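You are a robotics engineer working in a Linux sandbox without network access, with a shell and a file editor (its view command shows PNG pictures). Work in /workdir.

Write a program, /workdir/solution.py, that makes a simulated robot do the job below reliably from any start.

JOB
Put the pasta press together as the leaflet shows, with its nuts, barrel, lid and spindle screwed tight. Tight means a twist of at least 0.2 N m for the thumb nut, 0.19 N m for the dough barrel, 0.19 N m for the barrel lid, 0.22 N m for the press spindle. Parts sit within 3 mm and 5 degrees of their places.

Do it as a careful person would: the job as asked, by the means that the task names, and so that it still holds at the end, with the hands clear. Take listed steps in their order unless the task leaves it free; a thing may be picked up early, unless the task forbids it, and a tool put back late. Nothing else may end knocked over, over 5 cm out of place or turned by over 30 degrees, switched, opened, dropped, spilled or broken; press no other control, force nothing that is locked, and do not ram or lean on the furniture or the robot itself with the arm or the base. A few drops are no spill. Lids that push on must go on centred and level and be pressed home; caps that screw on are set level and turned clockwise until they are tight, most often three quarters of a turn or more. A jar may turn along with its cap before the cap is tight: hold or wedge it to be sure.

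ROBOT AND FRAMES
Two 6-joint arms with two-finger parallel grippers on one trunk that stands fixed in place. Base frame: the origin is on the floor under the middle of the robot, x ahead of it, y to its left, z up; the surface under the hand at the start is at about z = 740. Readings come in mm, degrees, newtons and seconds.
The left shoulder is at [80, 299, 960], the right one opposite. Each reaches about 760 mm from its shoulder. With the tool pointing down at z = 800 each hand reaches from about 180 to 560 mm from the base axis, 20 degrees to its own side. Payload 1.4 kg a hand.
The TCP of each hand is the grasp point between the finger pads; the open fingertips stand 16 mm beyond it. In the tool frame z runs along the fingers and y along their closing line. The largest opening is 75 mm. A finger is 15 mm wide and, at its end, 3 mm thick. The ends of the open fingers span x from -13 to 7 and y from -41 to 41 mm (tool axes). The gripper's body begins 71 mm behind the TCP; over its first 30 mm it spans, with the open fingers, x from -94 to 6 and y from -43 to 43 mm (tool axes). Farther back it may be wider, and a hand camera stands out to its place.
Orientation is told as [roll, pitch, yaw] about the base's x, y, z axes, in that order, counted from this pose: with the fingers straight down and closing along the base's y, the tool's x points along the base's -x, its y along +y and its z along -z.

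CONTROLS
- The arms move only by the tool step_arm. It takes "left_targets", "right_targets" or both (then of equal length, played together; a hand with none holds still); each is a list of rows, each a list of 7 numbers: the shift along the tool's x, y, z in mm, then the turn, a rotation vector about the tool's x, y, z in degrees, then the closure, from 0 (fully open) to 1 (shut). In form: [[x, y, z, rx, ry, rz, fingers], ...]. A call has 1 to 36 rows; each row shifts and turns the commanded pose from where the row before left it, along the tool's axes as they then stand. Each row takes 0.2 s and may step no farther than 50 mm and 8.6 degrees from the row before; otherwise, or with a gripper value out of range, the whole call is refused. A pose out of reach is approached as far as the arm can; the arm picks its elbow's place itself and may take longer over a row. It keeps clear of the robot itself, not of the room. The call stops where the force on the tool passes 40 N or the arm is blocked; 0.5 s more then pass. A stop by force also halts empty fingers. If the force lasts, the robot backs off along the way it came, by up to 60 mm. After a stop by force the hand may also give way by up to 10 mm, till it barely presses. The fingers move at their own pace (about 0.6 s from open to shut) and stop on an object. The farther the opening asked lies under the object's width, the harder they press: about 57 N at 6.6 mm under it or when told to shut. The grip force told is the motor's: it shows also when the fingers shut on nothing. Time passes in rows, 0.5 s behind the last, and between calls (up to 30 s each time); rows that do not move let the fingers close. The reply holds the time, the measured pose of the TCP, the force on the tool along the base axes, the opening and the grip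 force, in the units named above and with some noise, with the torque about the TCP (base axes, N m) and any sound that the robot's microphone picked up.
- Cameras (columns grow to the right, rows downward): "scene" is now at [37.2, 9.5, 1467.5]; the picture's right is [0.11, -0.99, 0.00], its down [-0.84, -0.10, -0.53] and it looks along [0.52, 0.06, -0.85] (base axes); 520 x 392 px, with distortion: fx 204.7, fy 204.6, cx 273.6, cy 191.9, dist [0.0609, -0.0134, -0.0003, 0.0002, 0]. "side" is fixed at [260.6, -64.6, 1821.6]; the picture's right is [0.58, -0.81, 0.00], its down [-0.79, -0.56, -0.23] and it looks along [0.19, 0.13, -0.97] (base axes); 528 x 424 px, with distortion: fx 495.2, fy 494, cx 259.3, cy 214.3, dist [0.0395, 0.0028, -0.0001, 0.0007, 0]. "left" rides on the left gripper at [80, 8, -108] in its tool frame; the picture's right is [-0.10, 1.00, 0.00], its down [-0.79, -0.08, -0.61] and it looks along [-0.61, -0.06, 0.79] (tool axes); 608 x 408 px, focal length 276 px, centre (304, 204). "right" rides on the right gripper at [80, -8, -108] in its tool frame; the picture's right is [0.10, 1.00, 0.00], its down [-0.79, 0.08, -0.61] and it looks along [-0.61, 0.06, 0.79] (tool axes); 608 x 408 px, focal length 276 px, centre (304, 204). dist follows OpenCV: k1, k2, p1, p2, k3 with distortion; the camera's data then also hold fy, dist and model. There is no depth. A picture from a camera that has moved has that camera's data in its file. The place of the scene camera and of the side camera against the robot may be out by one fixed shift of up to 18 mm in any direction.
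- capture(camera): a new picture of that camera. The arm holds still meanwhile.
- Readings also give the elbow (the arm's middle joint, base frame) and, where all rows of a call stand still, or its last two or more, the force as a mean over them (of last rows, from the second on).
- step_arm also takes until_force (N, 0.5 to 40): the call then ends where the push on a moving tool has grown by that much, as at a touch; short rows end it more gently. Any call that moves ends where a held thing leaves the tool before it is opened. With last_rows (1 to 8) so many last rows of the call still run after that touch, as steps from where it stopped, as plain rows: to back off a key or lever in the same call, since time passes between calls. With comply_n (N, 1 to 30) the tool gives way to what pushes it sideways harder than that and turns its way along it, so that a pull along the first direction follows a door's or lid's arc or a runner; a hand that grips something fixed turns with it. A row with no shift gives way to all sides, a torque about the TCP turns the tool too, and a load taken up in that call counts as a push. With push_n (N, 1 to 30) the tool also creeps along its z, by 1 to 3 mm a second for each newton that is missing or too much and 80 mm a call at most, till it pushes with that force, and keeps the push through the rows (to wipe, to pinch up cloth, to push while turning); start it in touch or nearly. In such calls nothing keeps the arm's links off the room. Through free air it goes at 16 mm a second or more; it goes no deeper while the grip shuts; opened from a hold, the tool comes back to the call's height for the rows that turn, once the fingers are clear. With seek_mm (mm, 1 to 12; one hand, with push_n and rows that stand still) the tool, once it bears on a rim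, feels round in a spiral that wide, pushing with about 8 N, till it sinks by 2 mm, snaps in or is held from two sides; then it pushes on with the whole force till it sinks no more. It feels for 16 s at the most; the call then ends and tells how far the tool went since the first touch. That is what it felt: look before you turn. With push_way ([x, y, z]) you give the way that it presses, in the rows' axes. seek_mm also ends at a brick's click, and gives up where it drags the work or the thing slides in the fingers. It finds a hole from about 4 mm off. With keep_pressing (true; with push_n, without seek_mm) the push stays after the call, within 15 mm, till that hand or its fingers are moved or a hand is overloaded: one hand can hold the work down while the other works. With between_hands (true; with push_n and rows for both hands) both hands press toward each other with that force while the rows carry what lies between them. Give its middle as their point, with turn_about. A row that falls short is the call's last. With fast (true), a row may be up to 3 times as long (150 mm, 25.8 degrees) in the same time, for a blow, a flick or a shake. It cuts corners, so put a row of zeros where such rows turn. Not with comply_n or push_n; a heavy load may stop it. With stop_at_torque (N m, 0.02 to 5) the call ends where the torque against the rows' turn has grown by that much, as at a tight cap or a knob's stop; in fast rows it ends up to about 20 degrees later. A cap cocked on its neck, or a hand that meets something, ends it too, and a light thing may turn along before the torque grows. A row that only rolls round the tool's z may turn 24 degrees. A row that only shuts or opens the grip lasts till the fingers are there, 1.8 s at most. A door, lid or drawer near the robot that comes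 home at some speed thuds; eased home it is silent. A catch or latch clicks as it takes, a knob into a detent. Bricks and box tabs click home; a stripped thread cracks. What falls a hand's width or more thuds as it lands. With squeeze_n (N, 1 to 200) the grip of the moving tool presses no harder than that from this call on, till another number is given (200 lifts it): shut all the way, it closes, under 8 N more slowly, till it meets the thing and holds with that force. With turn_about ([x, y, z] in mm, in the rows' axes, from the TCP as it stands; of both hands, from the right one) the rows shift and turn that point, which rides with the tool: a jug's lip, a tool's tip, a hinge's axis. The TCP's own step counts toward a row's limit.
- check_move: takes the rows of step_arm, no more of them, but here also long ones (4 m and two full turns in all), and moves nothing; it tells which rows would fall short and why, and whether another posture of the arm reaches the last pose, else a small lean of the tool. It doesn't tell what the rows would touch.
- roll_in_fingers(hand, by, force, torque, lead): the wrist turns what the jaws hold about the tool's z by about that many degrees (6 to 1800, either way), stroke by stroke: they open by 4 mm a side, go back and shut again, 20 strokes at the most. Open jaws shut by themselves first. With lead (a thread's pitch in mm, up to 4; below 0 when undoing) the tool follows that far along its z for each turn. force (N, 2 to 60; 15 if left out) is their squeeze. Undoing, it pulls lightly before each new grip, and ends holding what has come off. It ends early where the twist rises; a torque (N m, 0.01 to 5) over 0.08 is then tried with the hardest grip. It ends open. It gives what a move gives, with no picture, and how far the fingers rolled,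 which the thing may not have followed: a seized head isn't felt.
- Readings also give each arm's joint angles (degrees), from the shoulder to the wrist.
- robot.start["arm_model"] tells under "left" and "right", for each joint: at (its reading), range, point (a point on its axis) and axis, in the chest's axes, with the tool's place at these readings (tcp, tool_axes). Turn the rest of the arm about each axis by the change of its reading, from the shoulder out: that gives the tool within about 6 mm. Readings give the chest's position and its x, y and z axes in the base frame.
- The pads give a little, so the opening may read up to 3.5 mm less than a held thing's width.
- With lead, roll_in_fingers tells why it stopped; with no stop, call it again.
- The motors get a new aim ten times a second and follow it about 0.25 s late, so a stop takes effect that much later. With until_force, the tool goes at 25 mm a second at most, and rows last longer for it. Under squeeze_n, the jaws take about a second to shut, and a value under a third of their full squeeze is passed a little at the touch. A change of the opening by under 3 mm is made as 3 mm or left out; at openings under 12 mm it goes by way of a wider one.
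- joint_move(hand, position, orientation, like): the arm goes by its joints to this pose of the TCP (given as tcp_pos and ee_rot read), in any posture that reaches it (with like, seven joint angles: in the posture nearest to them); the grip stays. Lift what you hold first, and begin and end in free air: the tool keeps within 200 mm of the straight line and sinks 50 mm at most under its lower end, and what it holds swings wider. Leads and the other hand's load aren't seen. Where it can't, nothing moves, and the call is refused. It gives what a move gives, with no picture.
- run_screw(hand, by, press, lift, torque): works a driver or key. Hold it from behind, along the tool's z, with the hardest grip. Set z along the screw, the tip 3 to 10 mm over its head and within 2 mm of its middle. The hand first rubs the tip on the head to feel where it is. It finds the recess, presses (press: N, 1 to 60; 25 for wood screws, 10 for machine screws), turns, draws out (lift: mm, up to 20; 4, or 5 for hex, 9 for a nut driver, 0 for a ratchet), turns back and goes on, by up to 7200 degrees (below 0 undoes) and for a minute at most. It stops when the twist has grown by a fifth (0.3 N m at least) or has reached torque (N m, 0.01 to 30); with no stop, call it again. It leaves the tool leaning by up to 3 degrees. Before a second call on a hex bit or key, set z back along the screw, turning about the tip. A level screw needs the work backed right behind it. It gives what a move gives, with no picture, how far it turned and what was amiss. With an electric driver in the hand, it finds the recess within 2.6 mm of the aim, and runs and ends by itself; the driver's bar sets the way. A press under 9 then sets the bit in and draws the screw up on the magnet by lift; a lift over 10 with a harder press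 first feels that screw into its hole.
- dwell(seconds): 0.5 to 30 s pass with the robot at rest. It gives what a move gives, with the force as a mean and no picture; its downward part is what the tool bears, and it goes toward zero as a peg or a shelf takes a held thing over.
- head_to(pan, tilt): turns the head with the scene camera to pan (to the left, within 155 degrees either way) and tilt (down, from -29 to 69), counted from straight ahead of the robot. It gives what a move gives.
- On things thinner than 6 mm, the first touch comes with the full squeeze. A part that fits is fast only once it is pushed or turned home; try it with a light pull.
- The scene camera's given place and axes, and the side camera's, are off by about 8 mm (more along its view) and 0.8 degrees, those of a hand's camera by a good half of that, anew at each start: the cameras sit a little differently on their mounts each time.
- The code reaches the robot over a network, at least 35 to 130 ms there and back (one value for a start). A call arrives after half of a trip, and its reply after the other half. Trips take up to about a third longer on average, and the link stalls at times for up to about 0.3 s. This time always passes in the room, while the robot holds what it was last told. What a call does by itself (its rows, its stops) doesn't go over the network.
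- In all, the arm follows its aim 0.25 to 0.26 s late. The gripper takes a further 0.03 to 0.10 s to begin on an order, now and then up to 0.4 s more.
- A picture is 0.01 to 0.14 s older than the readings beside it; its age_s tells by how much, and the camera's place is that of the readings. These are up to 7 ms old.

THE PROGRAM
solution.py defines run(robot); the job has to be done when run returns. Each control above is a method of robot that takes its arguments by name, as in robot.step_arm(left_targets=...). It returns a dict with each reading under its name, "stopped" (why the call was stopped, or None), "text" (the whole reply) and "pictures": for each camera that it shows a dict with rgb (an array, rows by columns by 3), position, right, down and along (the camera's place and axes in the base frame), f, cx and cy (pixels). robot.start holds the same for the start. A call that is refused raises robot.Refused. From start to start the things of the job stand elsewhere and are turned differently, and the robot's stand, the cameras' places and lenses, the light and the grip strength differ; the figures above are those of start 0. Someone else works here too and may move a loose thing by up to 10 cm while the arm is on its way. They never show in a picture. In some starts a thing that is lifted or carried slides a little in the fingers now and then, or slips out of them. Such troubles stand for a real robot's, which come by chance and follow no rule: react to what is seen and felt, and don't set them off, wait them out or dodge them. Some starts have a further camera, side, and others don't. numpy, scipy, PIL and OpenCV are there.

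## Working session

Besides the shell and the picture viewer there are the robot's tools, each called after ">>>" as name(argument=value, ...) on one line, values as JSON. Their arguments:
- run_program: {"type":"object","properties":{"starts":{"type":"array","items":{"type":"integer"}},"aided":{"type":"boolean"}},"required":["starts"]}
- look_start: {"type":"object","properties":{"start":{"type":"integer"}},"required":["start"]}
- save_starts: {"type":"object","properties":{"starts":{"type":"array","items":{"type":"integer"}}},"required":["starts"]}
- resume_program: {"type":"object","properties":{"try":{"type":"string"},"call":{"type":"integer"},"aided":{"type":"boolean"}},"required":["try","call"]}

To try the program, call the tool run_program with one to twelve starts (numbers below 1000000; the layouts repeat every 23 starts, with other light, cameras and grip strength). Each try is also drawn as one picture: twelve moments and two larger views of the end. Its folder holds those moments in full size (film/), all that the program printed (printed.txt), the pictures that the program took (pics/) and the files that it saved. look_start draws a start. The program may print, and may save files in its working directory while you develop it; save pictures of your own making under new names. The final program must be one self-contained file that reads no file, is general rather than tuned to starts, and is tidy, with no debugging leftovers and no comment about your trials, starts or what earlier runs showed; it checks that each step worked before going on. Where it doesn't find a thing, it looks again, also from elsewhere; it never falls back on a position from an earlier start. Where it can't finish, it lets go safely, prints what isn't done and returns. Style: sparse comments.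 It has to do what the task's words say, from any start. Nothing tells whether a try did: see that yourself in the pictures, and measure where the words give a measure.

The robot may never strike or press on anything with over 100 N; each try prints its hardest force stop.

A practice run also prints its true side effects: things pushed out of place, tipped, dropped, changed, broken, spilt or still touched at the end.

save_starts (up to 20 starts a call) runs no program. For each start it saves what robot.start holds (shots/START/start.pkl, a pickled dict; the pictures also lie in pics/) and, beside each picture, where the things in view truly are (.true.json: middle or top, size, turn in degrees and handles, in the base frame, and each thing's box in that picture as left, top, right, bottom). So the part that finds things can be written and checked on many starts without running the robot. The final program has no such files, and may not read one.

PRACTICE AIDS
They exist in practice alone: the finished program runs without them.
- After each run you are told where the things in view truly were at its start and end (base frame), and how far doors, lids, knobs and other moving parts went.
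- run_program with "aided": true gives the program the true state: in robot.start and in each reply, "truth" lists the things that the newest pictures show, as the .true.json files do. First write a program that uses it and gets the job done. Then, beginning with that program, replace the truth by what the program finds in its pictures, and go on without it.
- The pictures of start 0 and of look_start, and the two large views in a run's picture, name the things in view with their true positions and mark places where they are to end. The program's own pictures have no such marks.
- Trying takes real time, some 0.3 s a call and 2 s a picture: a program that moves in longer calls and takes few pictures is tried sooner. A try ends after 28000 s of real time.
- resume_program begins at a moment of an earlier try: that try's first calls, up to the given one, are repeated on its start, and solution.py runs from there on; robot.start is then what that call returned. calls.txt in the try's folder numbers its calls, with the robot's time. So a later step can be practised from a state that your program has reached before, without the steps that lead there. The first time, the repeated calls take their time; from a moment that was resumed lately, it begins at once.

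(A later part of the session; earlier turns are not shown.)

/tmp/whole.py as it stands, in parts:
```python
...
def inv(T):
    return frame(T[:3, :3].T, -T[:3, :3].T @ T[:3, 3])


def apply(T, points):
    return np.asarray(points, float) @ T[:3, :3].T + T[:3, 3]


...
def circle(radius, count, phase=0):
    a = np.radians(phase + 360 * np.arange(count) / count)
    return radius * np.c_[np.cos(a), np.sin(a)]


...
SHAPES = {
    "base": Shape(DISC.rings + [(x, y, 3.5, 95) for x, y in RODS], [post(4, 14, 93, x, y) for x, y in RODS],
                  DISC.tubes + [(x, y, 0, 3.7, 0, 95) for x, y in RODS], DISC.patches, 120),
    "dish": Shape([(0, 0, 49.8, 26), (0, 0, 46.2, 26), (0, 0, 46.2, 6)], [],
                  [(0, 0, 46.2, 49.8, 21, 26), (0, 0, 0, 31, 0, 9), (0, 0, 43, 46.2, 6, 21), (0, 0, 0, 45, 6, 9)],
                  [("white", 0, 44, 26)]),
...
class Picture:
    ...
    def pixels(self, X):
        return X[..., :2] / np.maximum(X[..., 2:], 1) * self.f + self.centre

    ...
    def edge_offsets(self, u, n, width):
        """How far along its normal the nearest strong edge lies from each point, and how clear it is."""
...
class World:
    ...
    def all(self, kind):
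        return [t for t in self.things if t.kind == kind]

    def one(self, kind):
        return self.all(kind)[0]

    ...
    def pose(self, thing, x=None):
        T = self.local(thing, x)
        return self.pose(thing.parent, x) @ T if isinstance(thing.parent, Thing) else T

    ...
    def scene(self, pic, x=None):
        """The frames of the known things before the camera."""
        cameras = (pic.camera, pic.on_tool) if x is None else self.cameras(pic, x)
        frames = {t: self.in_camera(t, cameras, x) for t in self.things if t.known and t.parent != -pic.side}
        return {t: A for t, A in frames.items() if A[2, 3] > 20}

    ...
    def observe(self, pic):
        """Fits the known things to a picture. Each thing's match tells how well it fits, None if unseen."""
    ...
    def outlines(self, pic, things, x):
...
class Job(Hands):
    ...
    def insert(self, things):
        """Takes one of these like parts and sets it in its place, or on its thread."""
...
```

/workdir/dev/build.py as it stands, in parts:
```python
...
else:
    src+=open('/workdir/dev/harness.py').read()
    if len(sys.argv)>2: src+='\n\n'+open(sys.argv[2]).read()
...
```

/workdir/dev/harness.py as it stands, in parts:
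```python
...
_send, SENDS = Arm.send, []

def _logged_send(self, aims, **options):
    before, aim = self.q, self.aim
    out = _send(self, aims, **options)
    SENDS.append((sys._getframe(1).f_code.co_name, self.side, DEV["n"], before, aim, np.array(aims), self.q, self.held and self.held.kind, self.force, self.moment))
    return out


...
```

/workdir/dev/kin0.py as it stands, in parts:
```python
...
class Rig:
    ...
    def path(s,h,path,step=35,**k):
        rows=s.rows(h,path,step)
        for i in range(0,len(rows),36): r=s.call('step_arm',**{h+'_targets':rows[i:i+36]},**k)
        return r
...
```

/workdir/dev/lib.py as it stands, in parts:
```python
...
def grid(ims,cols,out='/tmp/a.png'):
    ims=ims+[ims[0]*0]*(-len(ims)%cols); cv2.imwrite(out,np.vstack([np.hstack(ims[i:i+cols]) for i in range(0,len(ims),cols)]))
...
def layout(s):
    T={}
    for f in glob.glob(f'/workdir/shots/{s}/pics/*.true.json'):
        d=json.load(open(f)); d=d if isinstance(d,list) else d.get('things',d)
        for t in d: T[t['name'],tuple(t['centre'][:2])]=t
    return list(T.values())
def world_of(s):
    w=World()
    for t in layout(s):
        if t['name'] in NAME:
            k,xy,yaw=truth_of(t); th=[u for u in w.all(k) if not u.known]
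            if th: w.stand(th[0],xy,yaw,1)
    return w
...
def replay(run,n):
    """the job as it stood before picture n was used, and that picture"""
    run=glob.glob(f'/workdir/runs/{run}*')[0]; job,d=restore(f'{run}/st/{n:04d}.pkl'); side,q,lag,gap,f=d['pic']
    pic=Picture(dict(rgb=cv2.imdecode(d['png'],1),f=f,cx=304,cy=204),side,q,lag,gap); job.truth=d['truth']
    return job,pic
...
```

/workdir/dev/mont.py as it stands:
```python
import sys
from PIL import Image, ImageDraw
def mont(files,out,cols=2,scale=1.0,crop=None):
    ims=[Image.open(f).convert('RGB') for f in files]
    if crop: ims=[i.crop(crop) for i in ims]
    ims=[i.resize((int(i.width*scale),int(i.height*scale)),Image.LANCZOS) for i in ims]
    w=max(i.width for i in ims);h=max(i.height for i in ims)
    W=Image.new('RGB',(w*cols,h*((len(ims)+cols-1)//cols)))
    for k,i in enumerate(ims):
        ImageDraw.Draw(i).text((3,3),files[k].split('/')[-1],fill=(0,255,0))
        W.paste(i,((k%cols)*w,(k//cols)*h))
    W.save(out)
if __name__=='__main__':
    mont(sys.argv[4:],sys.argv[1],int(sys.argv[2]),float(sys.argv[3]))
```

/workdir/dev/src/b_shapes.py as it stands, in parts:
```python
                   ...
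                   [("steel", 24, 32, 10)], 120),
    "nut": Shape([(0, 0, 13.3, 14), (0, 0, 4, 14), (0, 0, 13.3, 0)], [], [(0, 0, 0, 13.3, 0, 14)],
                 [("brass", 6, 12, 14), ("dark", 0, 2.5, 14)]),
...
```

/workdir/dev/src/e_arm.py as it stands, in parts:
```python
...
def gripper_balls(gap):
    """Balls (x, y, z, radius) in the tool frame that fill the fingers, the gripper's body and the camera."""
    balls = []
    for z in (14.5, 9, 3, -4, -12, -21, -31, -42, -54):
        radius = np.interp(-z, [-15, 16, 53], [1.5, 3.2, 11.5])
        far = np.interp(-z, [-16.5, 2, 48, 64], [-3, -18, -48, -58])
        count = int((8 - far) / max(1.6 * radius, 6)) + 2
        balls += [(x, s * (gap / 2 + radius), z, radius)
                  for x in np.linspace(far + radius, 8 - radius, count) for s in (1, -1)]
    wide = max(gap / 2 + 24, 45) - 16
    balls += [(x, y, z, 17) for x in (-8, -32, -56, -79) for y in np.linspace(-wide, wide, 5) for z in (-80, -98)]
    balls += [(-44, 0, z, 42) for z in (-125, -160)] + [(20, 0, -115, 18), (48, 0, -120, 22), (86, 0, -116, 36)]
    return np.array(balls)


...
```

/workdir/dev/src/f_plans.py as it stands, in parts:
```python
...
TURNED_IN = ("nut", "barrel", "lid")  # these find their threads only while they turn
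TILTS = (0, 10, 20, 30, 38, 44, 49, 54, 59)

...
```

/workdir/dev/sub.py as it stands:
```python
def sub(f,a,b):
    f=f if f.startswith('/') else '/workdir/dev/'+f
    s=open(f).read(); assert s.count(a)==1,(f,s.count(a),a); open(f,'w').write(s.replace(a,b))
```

```bash
cd /workdir/dev; cat > e.py <<'EOF'
from sub import sub
sub('harness.py','def _logged_send(self, aims, **options):','def _logged_send(self, aims, opening=None, **options):')
sub('harness.py','out = _send(self, aims, **options)','out = _send(self, aims, opening, **options)')
EOF
python e.py; grep -E "LOW|SEEN|STOP" ../runs/032_start24/out.txt | cut -c1-170 | sed 's/[ ]\+/ /g' | awk 'NR%2==0 || /SEEN/'; grep -v settle ../runs/032_start15/out.txt | head -20 | cut -c1-400
```

```text
111s #53 LOW 50 asked 36.32 at 44.76 tilt 49.45 lag [ 0.15 1.56 -1.22 -1.36 -0.37 0.3 ] [-8.4 -1.5 2.9] [-0.08 0.16 -0.02]
113s #55 LOW 50 asked 30.32 at 37.04 tilt 48.95 lag [ 0.12 1.4 -1.02 -1.9 -0.38 0.27] [-10.7 -1. 2.8] [-0.08 0.16 0. ]
115s #57 LOW 50 asked 24.32 at 31.63 tilt 48.95 lag [ 0.06 1.4 -0.85 -2.06 -0.35 0.3 ] [-10.2 -2. 3.1] [-0.06 0.13 -0.02]
117s #59 LOW 50 asked 18.32 at 26.35 tilt 49.05 lag [ 0.04 1.47 -0.88 -2.01 -0.37 0.28] [-9.8 -1.7 3.6] [-0.11 0.13 0. ]
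119s #61 LOW 50 asked 12.32 at 25.28 tilt 49.55 lag [ 0.02 1.91 -0.77 -2.06 -0.4 0.28] [-7.2 -0.4 3.5] [-0.09 0.13 0. ]
119s #62 SEEN at 25.27 tilt 49.55
125s #66 LOW 60 asked 64.48 at 73.23 tilt 59.84 lag [ 0.08 1.28 -0.63 -1.27 -0.46 0.24] [-2.6 -1.7 3.6] [-0.08 0.17 -0.06]
127s #68 LOW 60 asked 58.48 at 71.27 tilt 60.14 lag [ 0.04 1.75 -0.68 -1.39 -0.31 0.28] [-3.5 0. 3.1] [-0.09 0.15 -0.03]
129s #70 LOW 60 asked 52.48 at 63.68 tilt 59.95 lag [ 0.06 1.61 -0.68 -1.44 -0.29 0.28] [-4.5 -1.9 3.9] [-0.11 0.14 -0.05]
131s #72 LOW 60 asked 46.48 at 58.61 tilt 60.05 lag [ 0.07 1.7 -0.69 -1.42 -0.37 0.24] [-4.5 -0.8 3.2] [-0.06 0.15 0. ]
133s #74 LOW 60 asked 40.48 at 48.92 tilt 59.65 lag [ 0.03 1.36 -0.74 -1.44 -0.31 0.26] [-5.4 -1.2 3.1] [-0.09 0.16 -0.03]
135s #76 LOW 60 asked 34.48 at 45.99 tilt 59.95 lag [ 0.01 1.77 -0.97 -1.31 -0.33 0.26] [-4.2 -0.9 3.5] [-0.05 0.15 -0.01]
137s #78 LOW 60 asked 28.48 at 36.68 tilt 59.46 lag [ 0.02 1.5 -0.94 -1.57 -0.31 0.24] [-8.5 -0.8 3.7] [-0.07 0.15 -0.03]
139s #80 LOW 60 asked 22.48 at 30.61 tilt 59.36 lag [-0.03 1.63 -1.17 -1.58 -0.37 0.27] [-7.7 -0.6 4. ] [-0.06 0.15 -0.06]
141s #82 LOW 60 asked 16.48 at 24.82 tilt 59.26 lag [-0.04 1.71 -1.19 -1.74 -0.46 0.2 ] [-9. -1.2 7. ] [-0.08 0.37 -0.01]
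143s #84 LOW 60 asked 10.48 at 24.62 tilt 59.36 lag [-0.04 2.53 -1.22 -2.42 -0.36 0.21] [-12.2 -2.6 10. ] [-0.2 1.1 -0.05]
143s #85 SEEN at 24.62 tilt 59.36
149s #89 LOW 70 asked 89.14 at 98.92 tilt 70.06 lag [-0.1 0.98 0.31 -1.67 0.24 0.19] [-2.1 -0.7 3.2] [-0.06 0.16 0.06]
151s #91 LOW 70 asked 83.14 at 94.87 tilt 70.36 lag [-0.07 1.12 0.28 -1.49 0.27 0.19] [-2.1 -0.9 3.4] [-0.06 0.17 0.06]
153s #93 LOW 70 asked 77.14 at 89.31 tilt 70.36 lag [-0.07 1.25 0.15 -1.48 0.27 0.18] [-1.6 0.4 4.7] [-0.03 0.15 0.06]
155s #95 LOW 70 asked 71.14 at 84.45 tilt 70.47 lag [-0.13 1.42 0.04 -1.44 0.31 0.21] [-2.1 -0.8 3.9] [-0.02 0.17 0.04]
157s #97 LOW 70 asked 65.14 at 76.39 tilt 70.17 lag [-0.12 1.34 -0.11 -1.51 0.22 0.19] [-2.6 -0.3 4. ] [-0.04 0.15 0.04]
159s #99 LOW 70 asked 59.14 at 72.87 tilt 70.57 lag [-0.07 1.59 -0.34 -1.13 0.27 0.2 ] [-3.2 -0.2 4.3] [-0.02 0.13 0.03]
161s #101 LOW 70 asked 53.14 at 63.81 tilt 70.08 lag [-0.06 1.49 -0.58 -1.3 0.19 0.17] [-4.3 -1.2 3.7] [-0.04 0.17 0. ]
163s #103 LOW 70 asked 47.14 at 56.35 tilt 69.69 lag [ 0.02 1.55 -0.72 -1.6 0.37 0.21] [-5.7 -1.5 3.9] [-0.03 0.16 0.07]
165s #105 LOW 70 asked 41.14 at 53.49 tilt 69.79 lag [-0.01 2.06 -0.92 -1.82 0.33 0.2 ] [-7.9 -1. 7.2] [-0.09 0.57 0.02]
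167s #107 LOW 70 asked 35.14 at 53.1 tilt 69.79 lag [ 0. 3.03 -1.16 -2.55 0.35 0.21] [-11.9 -2.1 11.6] [-0.29 1.53 -0.06]
167s #108 SEEN at 53.09 tilt 69.79
173s #112 LOW 82 asked 117.02 at 132.68 tilt 82.74 lag [ 0.06 1.59 0.33 -1.61 0.43 0.26] [-1.1 0.1 4.7] [-0.03 0.2 0.05]
175s #114 LOW 82 asked 111.02 at 123.22 tilt 82.34 lag [ 0.04 1.32 0.24 -1.66 0.53 0.26] [-1.9 -0.6 4.1] [-0.08 0.14 0.02]
177s #116 LOW 82 asked 105.02 at 117.38 tilt 82.35 lag [-0.02 1.43 0.04 -1.57 0.47 0.25] [-2. 0.2 3.4] [-0.07 0.18 0.02]
179s #118 LOW 82 asked 99.02 at 111.25 tilt 82.25 lag [ 0.02 1.59 -0.24 -1.54 0.5 0.25] [-2.4 -1. 3.4] [-0.07 0.16 0.04]
181s #120 LOW 82 asked 93.02 at 101.72 tilt 81.96 lag [ 0.05 1.29 -0.47 -1.32 0.54 0.26] [-3.9 -1.5 5.1] [-0.06 0.2 0.02]
183s #122 LOW 82 asked 87.02 at 93.78 tilt 81.56 lag [ 0.02 1.32 -0.71 -1.51 0.52 0.25] [-5.3 -0.9 4.9] [-0.06 0.15 0.04]
185s #124 LOW 82 asked 81.02 at 88.85 tilt 81.67 lag [ 0.01 1.55 -1.04 -1.31 0.5 0.24] [-4.7 -0.8 4.8] [-0.08 0.19 0.04]
187s #126 LOW 82 asked 75.02 at 80.48 tilt 81.37 lag [ 0.03 1.43 -1.25 -1.28 0.43 0.24] [-5.6 -0.4 4.7] [-0.05 0.16 0.05]
189s #128 LOW 82 asked 69.02 at 77.1 tilt 81.71 lag [-0.04 1.64 -1.31 -1.1 0.38 -0.02] [-6.4 -0.7 4.8] [-0.07 0.24 -0.07]
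191s #130 LOW 82 asked 63.02 at 72.7 tilt 82.0 lag [ 0.05 1.58 -0.95 -1.09 0.49 -0.45] [-6.7 -1.1 6.8] [-0.06 0.28 -0.12]
191s #131 SEEN at 72.69 tilt 82.0
72s #47 FOUND [('base', array([569., -79.])), ('dish', array([459., 260.])), ('leg', array([ 436., -338.])), ('leg', array([ 481., -215.])), ('leg', array([704.,  42.])), ('plate', array([ 662., -254.])), ('nut', array([ 400., -106.])), ('nut', array([324., -48.])), ('nut', array([538.,  74.])), ('die', array([416., 101.])), ('barrel', array([611.,  84.])), ('piston', array([427., -33.])), ('lid',
72s #47 CHECKPOINT surveyed
72s #47 SITE [290. -20.] ['nut', 'nut', 'piston']
72s #47 ASIDE nut 0.0 left Grip(yaw=-52.79911019099728, tilt=10, wall=0) Grip(yaw=-23.31770838675507, tilt=10, wall=0) [350. 175.]
111s #51 look base:0.84 leg:0.85 nut:0.53 nut:0.70 piston:0.70
112s #53 look base:0.75 nut:0.56 nut:0.53 piston:0.52
115s #56 look base:0.77 nut:0.57 nut:0.46 piston:0.64
115s #56 SETBACK the nut is not where it was
Traceback (most recent call last):
  File "solution.py", line 1838, in run
    job.assemble()
    ~~~~~~~~~~~~^^
  File "solution.py", line 1819, in assemble
    self.persist(self.bring_base)
    ~~~~~~~~~~~~^^^^^^^^^^^^^^^^^
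  File "solution.py", line 1804, in persist
    self.free_hand()
    ~~~~~~~~~~~~~~^^
  File "solution.py", line 1491, in free_hand
    arm.grip(min(arm.gap + 18, 75))
```

```bash
cd /workdir/dev; python mont.py /tmp/a.png 2 0.7 ../runs/032_start15/ov/0051.jpg ../runs/032_start15/ov/0053.jpg ../runs/032_start15/ov/0056.jpg ../runs/032_start0/ov/00{53,56}.jpg 2>&1 | tail -1; for s in 0 2 3 4 5 7 10 12 13 21; do grep -E "ASIDE|HAUL|look|take" ../runs/032_start$s/out.txt | cut -c1-130 | sed 's/Grip.*//' | tr '\n' '|'; echo; done
```

```text
FileNotFoundError: [Errno 2] No such file or directory: '../runs/032_start0/ov/0056.jpg'
70s #47 ASIDE nut 0.0 left |110s #51 look base:0.88 nut:0.78 nut:0.77|111s #53 look base:0.90 nut:0.78 nut:0.67|113s #55 look base:0.86 nut:0.77 nut:0.59|115s #57 take nut pinch at [-1.59  0.71  6.87] lean [-0.34  0.3   0.3 ]|    self.take(move)|  File "solution.py", line 1394, in take|TypeError: _logged_send() takes 2 positional arguments but 3 were given|TypeError: _logged_send() takes 2 positional arguments but 3 were given|
71s #47 ASIDE dish 0.05 right |108s #49 look base:0.93 dish:0.99 plate:1.00 die:0.98 lid:0.94|110s #51 look base:0.92 dish:0.97 plate:1.00 die:0.89 lid:0.92|115s #57 look base:0.93 dish:0.96 die:0.89 lid:0.90|115s #57 take dish pinch at [-1.04 45.74 15.16] lean [-0.56  0.43 -0.15]|    self.take(move)|  File "solution.py", line 1394, in take|TypeError: _logged_send() takes 2 positional arguments but 3 were given|TypeError: _logged_send() takes 2 positional arguments but 3 were given|
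71s #47 ASIDE dish 0.04 left |112s #52 look base:0.90 dish:0.93 leg:0.94 leg:0.87 plate:0.83 nut:0.69 nut:0.76|113s #54 look base:0.89 dish:0.88 leg:0.99 leg:0.90 plate:0.77 nut:0.66 nut:0.82|117s #58 look base:0.84 dish:0.92 leg:0.98 leg:0.95 plate:0.76 nut:0.36 nut:0.85|117s #58 take dish pinch at [-1.06 47.25 14.98] lean [-0.38  0.03 -0.08]|    self.take(move)|  File "solution.py", line 1394, in take|TypeError: _logged_send() takes 2 positional arguments but 3 were given|TypeError: _logged_send() takes 2 positional arguments but 3 were given|
72s #47 ASIDE die 0.0 right |111s #50 look base:0.99 leg:0.89 leg:0.89 die:0.88 piston:0.72|112s #52 look base:0.96 leg:0.91 leg:0.92 die:0.92 piston:0.63|114s #54 look base:0.90 leg:0.80 leg:0.86 die:0.93|116s #55 take die pinch at [-0.06  0.06  6.86] lean [-0.15  0.04  0.04]|    self.take(move)|  File "solution.py", line 1394, in take|TypeError: _logged_send() takes 2 positional arguments but 3 were given|TypeError: _logged_send() takes 2 positional arguments but 3 were given|
74s #47 HAUL 2.59 left |115s #51 look base:0.89 leg:0.90 leg:1.00 piston:0.80|116s #53 look base:0.83 leg:0.91 leg:1.00 piston:0.73|119s #56 look base:0.79 leg:0.89 leg:1.00 piston:0.73|TypeError: _logged_send() takes 2 positional arguments but 3 were given|TypeError: _logged_send() takes 2 positional arguments but 3 were given|
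72s #47 ASIDE dish 0.05 left |111s #51 look base:0.87 dish:0.89 leg:0.89 plate:0.97 nut:0.81|113s #53 look base:0.90 dish:0.85 leg:0.93 plate:0.71 nut:0.80|117s #58 look base:0.88 dish:0.93 leg:0.99 plate:0.21 nut:0.31|119s #59 take dish pinch at [-1.45 46.58 15.11] lean [ 0.04 -0.34 -0.17]|    self.take(move)|  File "solution.py", line 1394, in take|TypeError: _logged_send() takes 2 positional arguments but 3 were given|TypeError: _logged_send() takes 2 positional arguments but 3 were given|
74s #47 ASIDE leg 0.0 left |112s #51 look base:0.86 leg:0.81 leg:0.95 nut:0.65 nut:0.75 die:0.91 piston:0.94 lid:1.00 holder:0.91|114s #53 look base:0.85 leg:0.75 leg:1.00 nut:0.69 nut:0.80 die:0.91 piston:0.85 lid:0.99|118s #57 look base:0.84 leg:0.69 leg:0.99 nut:0.54 nut:0.82 die:0.88|119s #58 take leg pinch at [-1.12 -0.58  6.98] lean [ 0.06  0.33 -0.24]|    self.take(move)|  File "solution.py", line 1394, in take|TypeError: _logged_send() takes 2 positional arguments but 3 were given|TypeError: _logged_send() takes 2 positional arguments but 3 were given|
70s #47 HAUL 1.85 left |108s #51 look base:0.85 leg:0.92 plate:1.00 piston:0.76|110s #53 look base:0.81 leg:0.84 piston:0.82|112s #55 look base:0.82 piston:0.70|TypeError: _logged_send() takes 2 positional arguments but 3 were given|TypeError: _logged_send() takes 2 positional arguments but 3 were given|
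70s #47 ASIDE nut 0.0 right |108s #49 look base:0.74 leg:0.89 leg:0.58 plate:1.00 nut:0.75 nut:0.59 barrel:0.88|109s #51 look base:0.76 leg:0.77 plate:1.00 nut:0.64 nut:0.60 barrel:0.95|112s #54 look base:0.71 nut:0.69|112s #54 take nut pinch at [-0.31  0.89  6.79] lean [-0.38  0.19 -0.06]|    self.take(move)|  File "solution.py", line 1394, in take|TypeError: _logged_send() takes 2 positional arguments but 3 were given|TypeError: _logged_send() takes 2 positional arguments but 3 were given|
71s #47 ASIDE dish 0.06 right |105s #49 look dish:0.93 leg:0.75 leg:0.94 nut:0.63 nut:0.64 die:0.80 piston:0.85 lid:0.95 holder:0.77|107s #51 look dish:0.95 leg:0.79 leg:0.96 nut:0.47 nut:0.60 die:0.83 piston:0.91|109s #53 look dish:0.95 leg:1.00 die:0.77 piston:0.81|110s #54 take dish pinch at [-1.56 45.58 14.96] lean [ 0.04 -0.19  0.01]|    self.take(move)|  File "solution.py", line 1394, in take|TypeError: _logged_send() takes 2 positional arguments but 3 were given|TypeError: _logged_send() takes 2 positional arguments but 3 were given|
```

View /tmp/a.png

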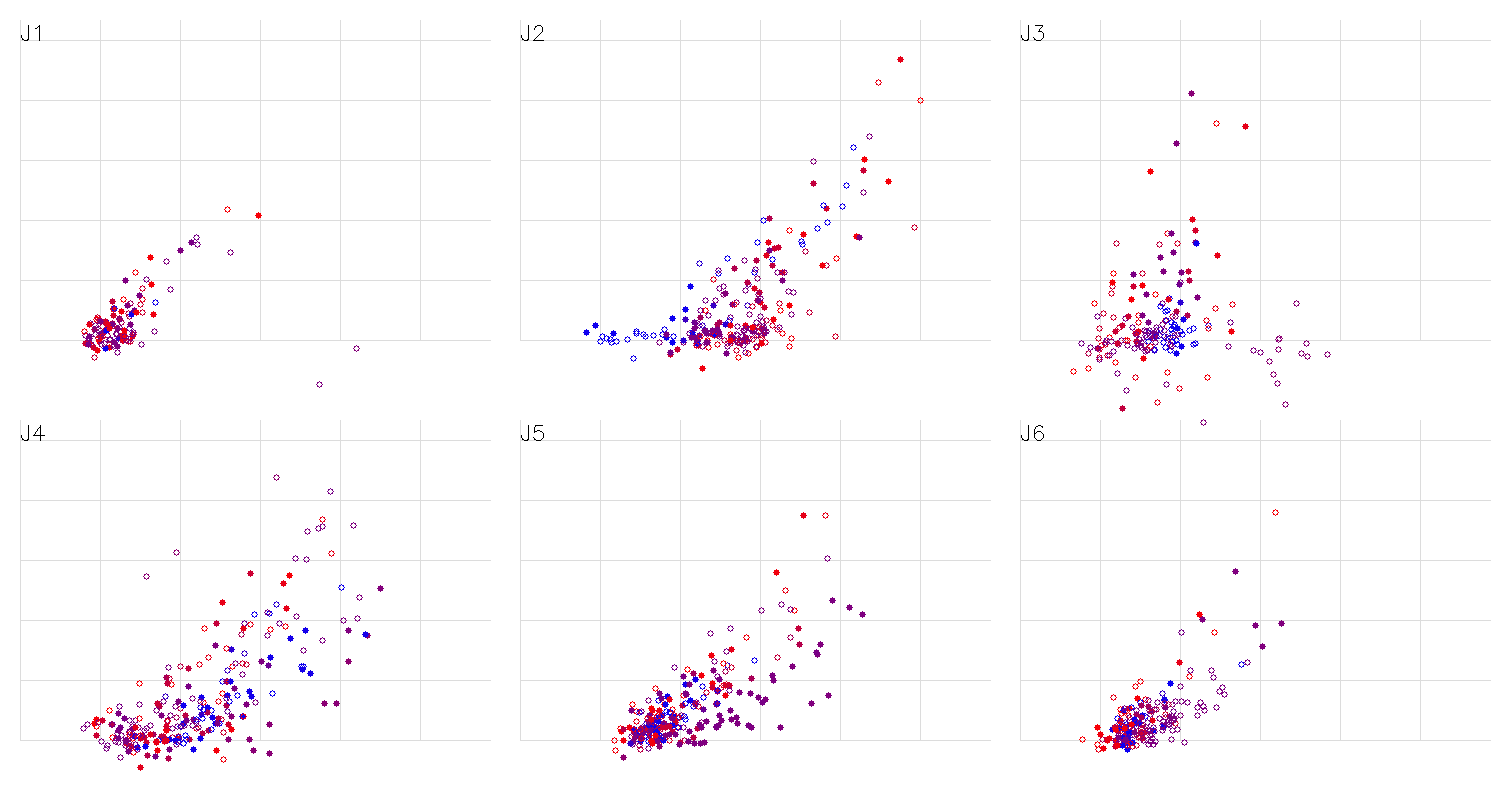

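```bash
cd /workdir/dev; cat > zoom.py <<'EOF'
"""zoom.py kind run:n ... : raw and overlaid crops round the nearest thing of that kind"""
from lib import *
kind=sys.argv[1]; ims=[]
for a in sys.argv[2:]:
    run,n=a.split(':'); job,pic=replay(run,int(n)); w=job.world; w.observe(pic)
    fr={t:A for t,A in w.scene(pic).items() if t.kind==kind}
    t=min(fr,key=lambda t:norm(fr[t][:3,3]-apply(inv(pic.on_tool),[0,0,7])))
    c=pic.pixels(apply(fr[t],[0,0,t.shape.height/2])); r=int(1.5*max(t.shape.radius,t.shape.height/2)*pic.f/fr[t][2,3])+4
    sc=300/(2*r); M=np.array([[sc,0,150-sc*c[0]],[0,sc,150-sc*c[1]]])
    raw=cv2.warpAffine(np.uint8(pic.image[:,:,::-1]),M,(300,300),flags=cv2.INTER_CUBIC); im=raw.copy()
    for _,X,u,nn in w.outlines(pic,[t],w.x):
        e,wt=pic.edge_offsets(u,nn,1)
        for p,ee,ww in zip(u,e,wt): cv2.circle(im,tuple(int(v) for v in M@np.r_[p,1]),2,(0,255,0) if abs(ee)<1 and ww>.6 else (255,255,0) if abs(ee)<1 and ww>0 else (255,0,255),-1)
    cv2.putText(im,f'{a} {t.match if t.match is None else round(t.match,2)}',(3,14),0,.45,(0,0,255),1)
    ims.append(np.vstack([raw,im]))
grid(ims,min(len(ims),5))
EOF
python zoom.py nut 032_start15:51 032_start15:56 032_start0:55 032_start13:54 032_start21:51
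```

```text
(no output)
```

View /tmp/a.png

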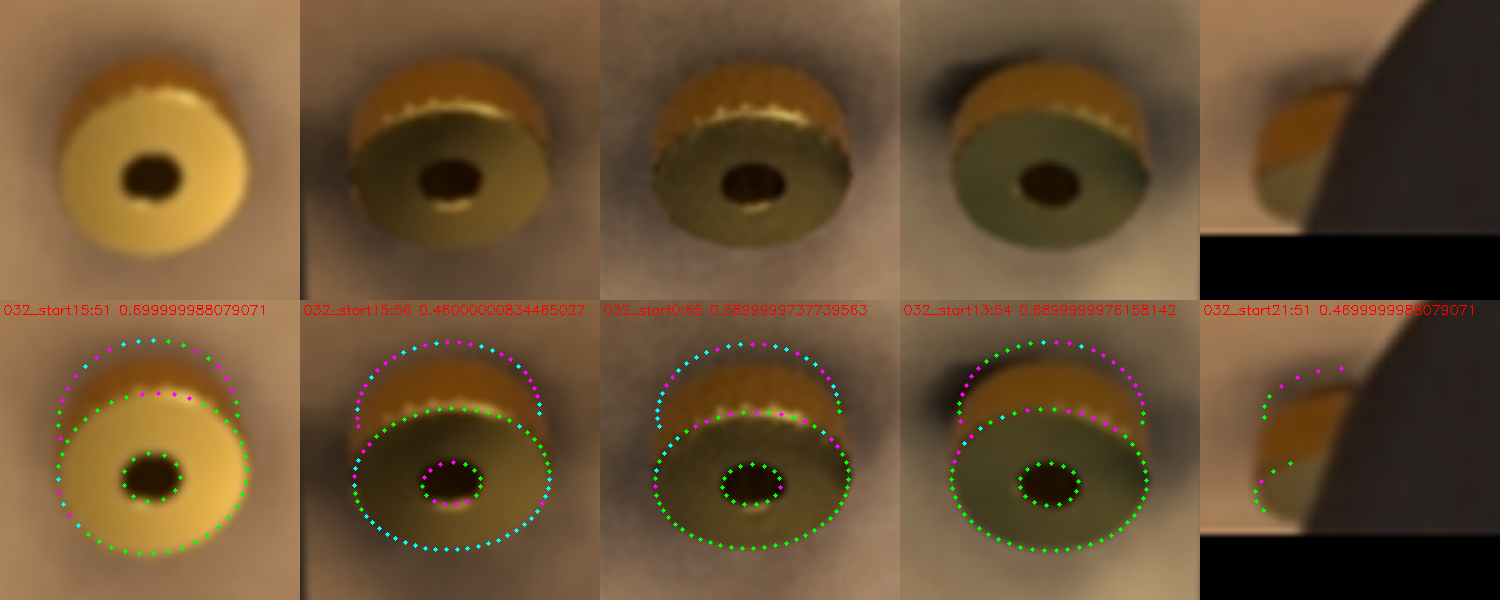

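```bash
cd /workdir/dev; cat > t25.py <<'EOF'
from lib import *
cases='032_start15:51 032_start15:53 032_start15:56 032_start0:53 032_start0:55 032_start13:51 032_start13:54 032_start3:54 032_start10:53'.split()
for z0,r0 in ((0,13.3),(3,13.3),(4,13.3),(4,13.6),(5,13.3),(6,13.3)):
    SHAPES['nut'].rings=[(0,0,13.3,14),(0,0,4,14),(0,0,r0,z0)]; SHAPES['nut'].tubes=[(0,0,0,13.3,z0,14)]
    out=[]
    for a in cases:
        run,n=a.split(':'); job,pic=replay(run,int(n)); w=job.world; w.observe(pic); out+=[t.match for t in w.all('nut') if t.match is not None]
    print(z0,r0,np.mean(out).round(3),np.round(out,2))
EOF
python t25.py; python zoom.py piston 032_start15:53 032_start15:56 032_start4:52 032_start12:55 032_start5:56
```

```text
0 13.3 0.649 [0.53 0.7  0.56 0.51 0.57 0.46 0.78 0.67 0.77 0.59 0.62 0.61 0.69 0.66 0.82 0.69 0.8 ]
3 13.3 0.731 [0.58 0.76 0.65 0.64 0.67 0.49 0.85 0.85 0.77 0.69 0.69 0.81 0.75 0.75 0.88 0.82 0.77]
4 13.3 0.781 [0.61 0.79 0.69 0.64 0.74 0.53 0.91 0.84 0.89 0.75 0.75 0.79 0.86 0.85 0.95 0.77 0.9 ]
4 13.6 0.785 [0.62 0.82 0.69 0.66 0.75 0.49 0.91 0.84 0.9  0.75 0.73 0.92 0.84 0.85 0.9  0.79 0.89]
5 13.3 0.75 [0.62 0.81 0.7  0.62 0.65 0.47 0.88 0.78 0.88 0.76 0.75 0.55 0.82 0.8  0.96 0.8  0.9 ]
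6 13.3 0.65 [0.54 0.8  0.6  0.52 0.55 0.42 0.72 0.66 0.71 0.67 0.64 0.5  0.67 0.8  0.77 0.71 0.79]
```

View /tmp/a.png

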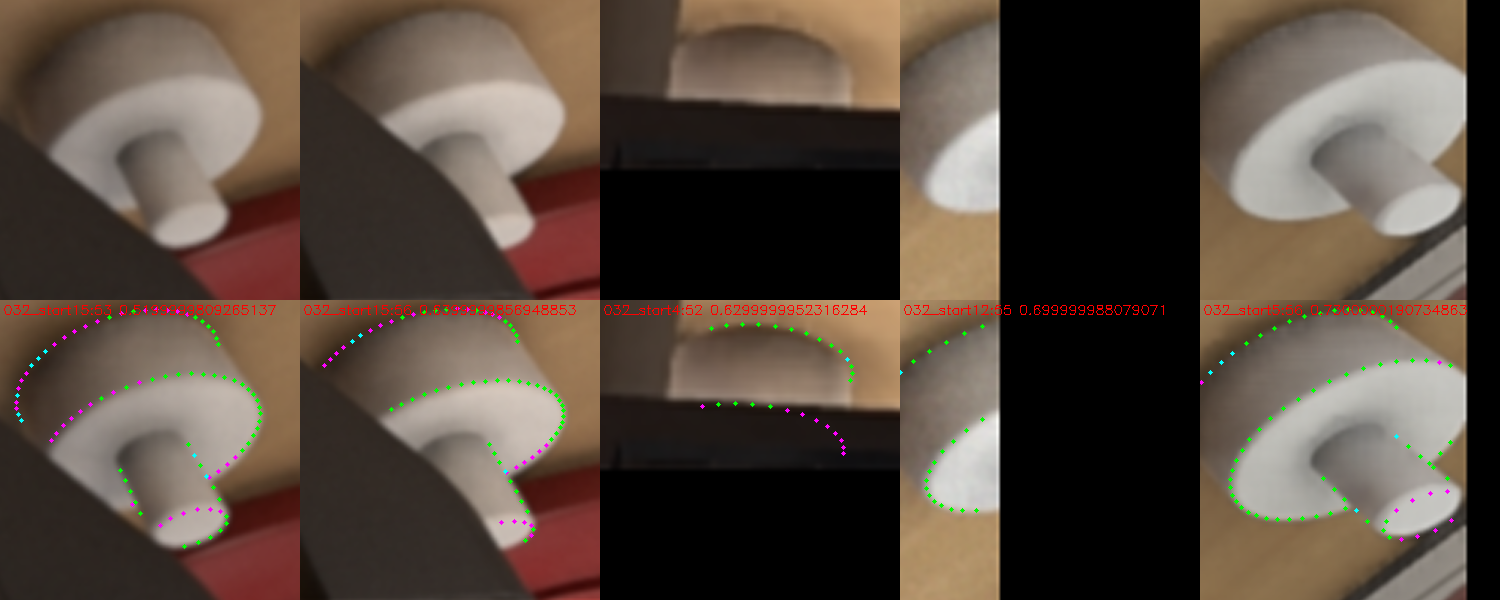

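```bash
cd /workdir/dev; cat > e.py <<'EOF'
from sub import sub
sub('src/b_shapes.py','(0, 0, 13.3, 0)], [], [(0, 0, 0, 13.3, 0, 14)],','(0, 0, 13.5, 4)], [], [(0, 0, 0, 13.3, 4, 14), (0, 0, 0, 7, 0, 4)],')
sub('src/f_plans.py','TILTS = (0, 10, 20, 30, 38, 44, 49, 54, 59)','TILTS = (0, 10, 20, 30, 38, 45, 51, 57, 62, 66)')
sub('src/e_arm.py','''+ [(20, 0, -115, 18), (48, 0, -120, 22), (86, 0, -116, 36)]''','''+ [(20, 0, -115, 18), (48, 0, -120, 22)]
    balls += [(76, y, -116, 25) for y in (-14, 0, 14)]''')
EOF
python e.py; (python dry.py 8 15 2>&1 | cut -c1-500 | uniq > /tmp/d1.txt &  python dry.py 22 21 2>&1 | cut -c1-500 | uniq > /tmp/d2.txt; wait); sleep 5; cat /tmp/d1.txt /tmp/d2.txt; python - <<'EOF'
import sys; sys.path.insert(0,'/workdir/dev')
from lib import *
w=world_of(8); print(w.pose(w.one('spindle')))
EOF
```

```text
Setback: there is no way to move the spindle
GAVE UP too many setbacks
8 site[290.  20.] [leg>l0.0] H2.7 H0.2 dis:l10/0.2 leg:l10/0.1 leg:l10/0.1 leg:r10/0.4 pla:r30/0.9 nut:r0/0.6 nut:r0/0.8 nut:r0/1.3 die:l45/4.9 [barrel>l2.0] bar:l0/0.3 pis:l10/1.8 lid:l0/1.6 [spindle>linf] [spindle>linf] [spindle>linf] [spindle>linf] [spindle>linf] [spindle>linf] [spindle>linf] {('dip<enter', 'die'): 0.2} 16s
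15 site[290. -20.] [nut>r0.0] [nut>r0.0] [piston>r0.0] H3.5 H1.6 H0.1 dis:l10/0.2 leg:r10/0.4 leg:r10/0.1 leg:r62/5.5 pla:r30/0.6 nut:r0/0.5 nut:r0/0.5 [nut>l0.3] nut:l0/0.5 die:l0/2.4 [barrel>r2.1] bar:r0/0.3 pis:r10/1.8 [lid>l7.3] lid:l0/1.3 spi:r20/0.7 {('dip<set_down', 'nut'): 0.5, ('glide<come_to', 'lid'): 0.9, ('dip<set_down', 'lid'): -1.1} 19s
Setback: there is no way to move the nut
GAVE UP too many setbacks
22 site[290. -40.] [dish>l0.1] H2.5 H0.2 dis:l10/0.2 leg:r10/0.4 leg:r10/0.1 leg:r38/1.3 pla:r20/0.2 nut:r0/0.6 nut:r0/0.7 [nut>linf] [nut>linf] [nut>linf] [nut>linf] [nut>linf] [nut>linf] [nut>linf] {} 12s
21 site[290. -20.] [dish>l0.1] [piston>r0.0] [leg>l0.1] H4.2 H1.7 H0.1 dis:l0/0.6 leg:l10/0.1 leg:r10/0.4 leg:r10/0.1 pla:r30/0.6 nut:r0/0.6 [nut>l1.1] nut:l0/0.5 [nut>r3.7] nut:l0/0.8 die:l0/2.4 bar:l0/0.3 pis:r10/2.1 [lid>l6.3] lid:l0/1.3 spi:r20/0.5 {('dip<set_down', 'nut'): -0.7, ('glide<come_to', 'lid'): 1.0, ('dip<set_down', 'lid'): -1.0} 19s
[[   0.02    1.      0.    793.  ]
 [  -1.      0.02    0.   -281.  ]
 [   0.      0.      1.    740.  ]
 [   0.      0.      0.      1.  ]]
```

```bash
cd /workdir/dev; python - <<'EOF'
from lib import *
for t in layout(8):
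    if 'spindle' in t['name'] or 'leaflet' in t['name']: print({k:v for k,v in t.items() if k!='box'})
ims=[cv2.imread(f) for f in sorted(glob.glob('/workdir/shots/8/pics/*.png'))]
print([i.shape for i in ims],sorted(glob.glob('/workdir/shots/8/pics/*.png')))
im=cv2.imread(glob.glob('/workdir/shots/8/pics/*scene.png')[0]); cv2.imwrite('/tmp/a.png',cv2.resize(im[40:260,150:480],None,fx=3.5,fy=3.5,interpolation=cv2.INTER_CUBIC))
EOF
```

```text
{'name': 'press spindle', 'centre': [793.0, -281.0, 767.0], 'size': [66.0, 27.0, 55.0], 'yaw': -89.0, 'tilt': 0, 'foot_top_z': [740.0, 795.0]}
{'name': 'spindle holder', 'centre': [575.0, -315.0, 755.0], 'size': [56.0, 56.0, 30.0], 'yaw': -90.0, 'tilt': 0, 'foot_top_z': [740.0, 770.0]}
[(408, 608, 3), (408, 608, 3), (392, 520, 3), (424, 528, 3)] ['/workdir/shots/8/pics/000_left.png', '/workdir/shots/8/pics/000_right.png', '/workdir/shots/8/pics/000_scene.png', '/workdir/shots/8/pics/000_side.png']
```

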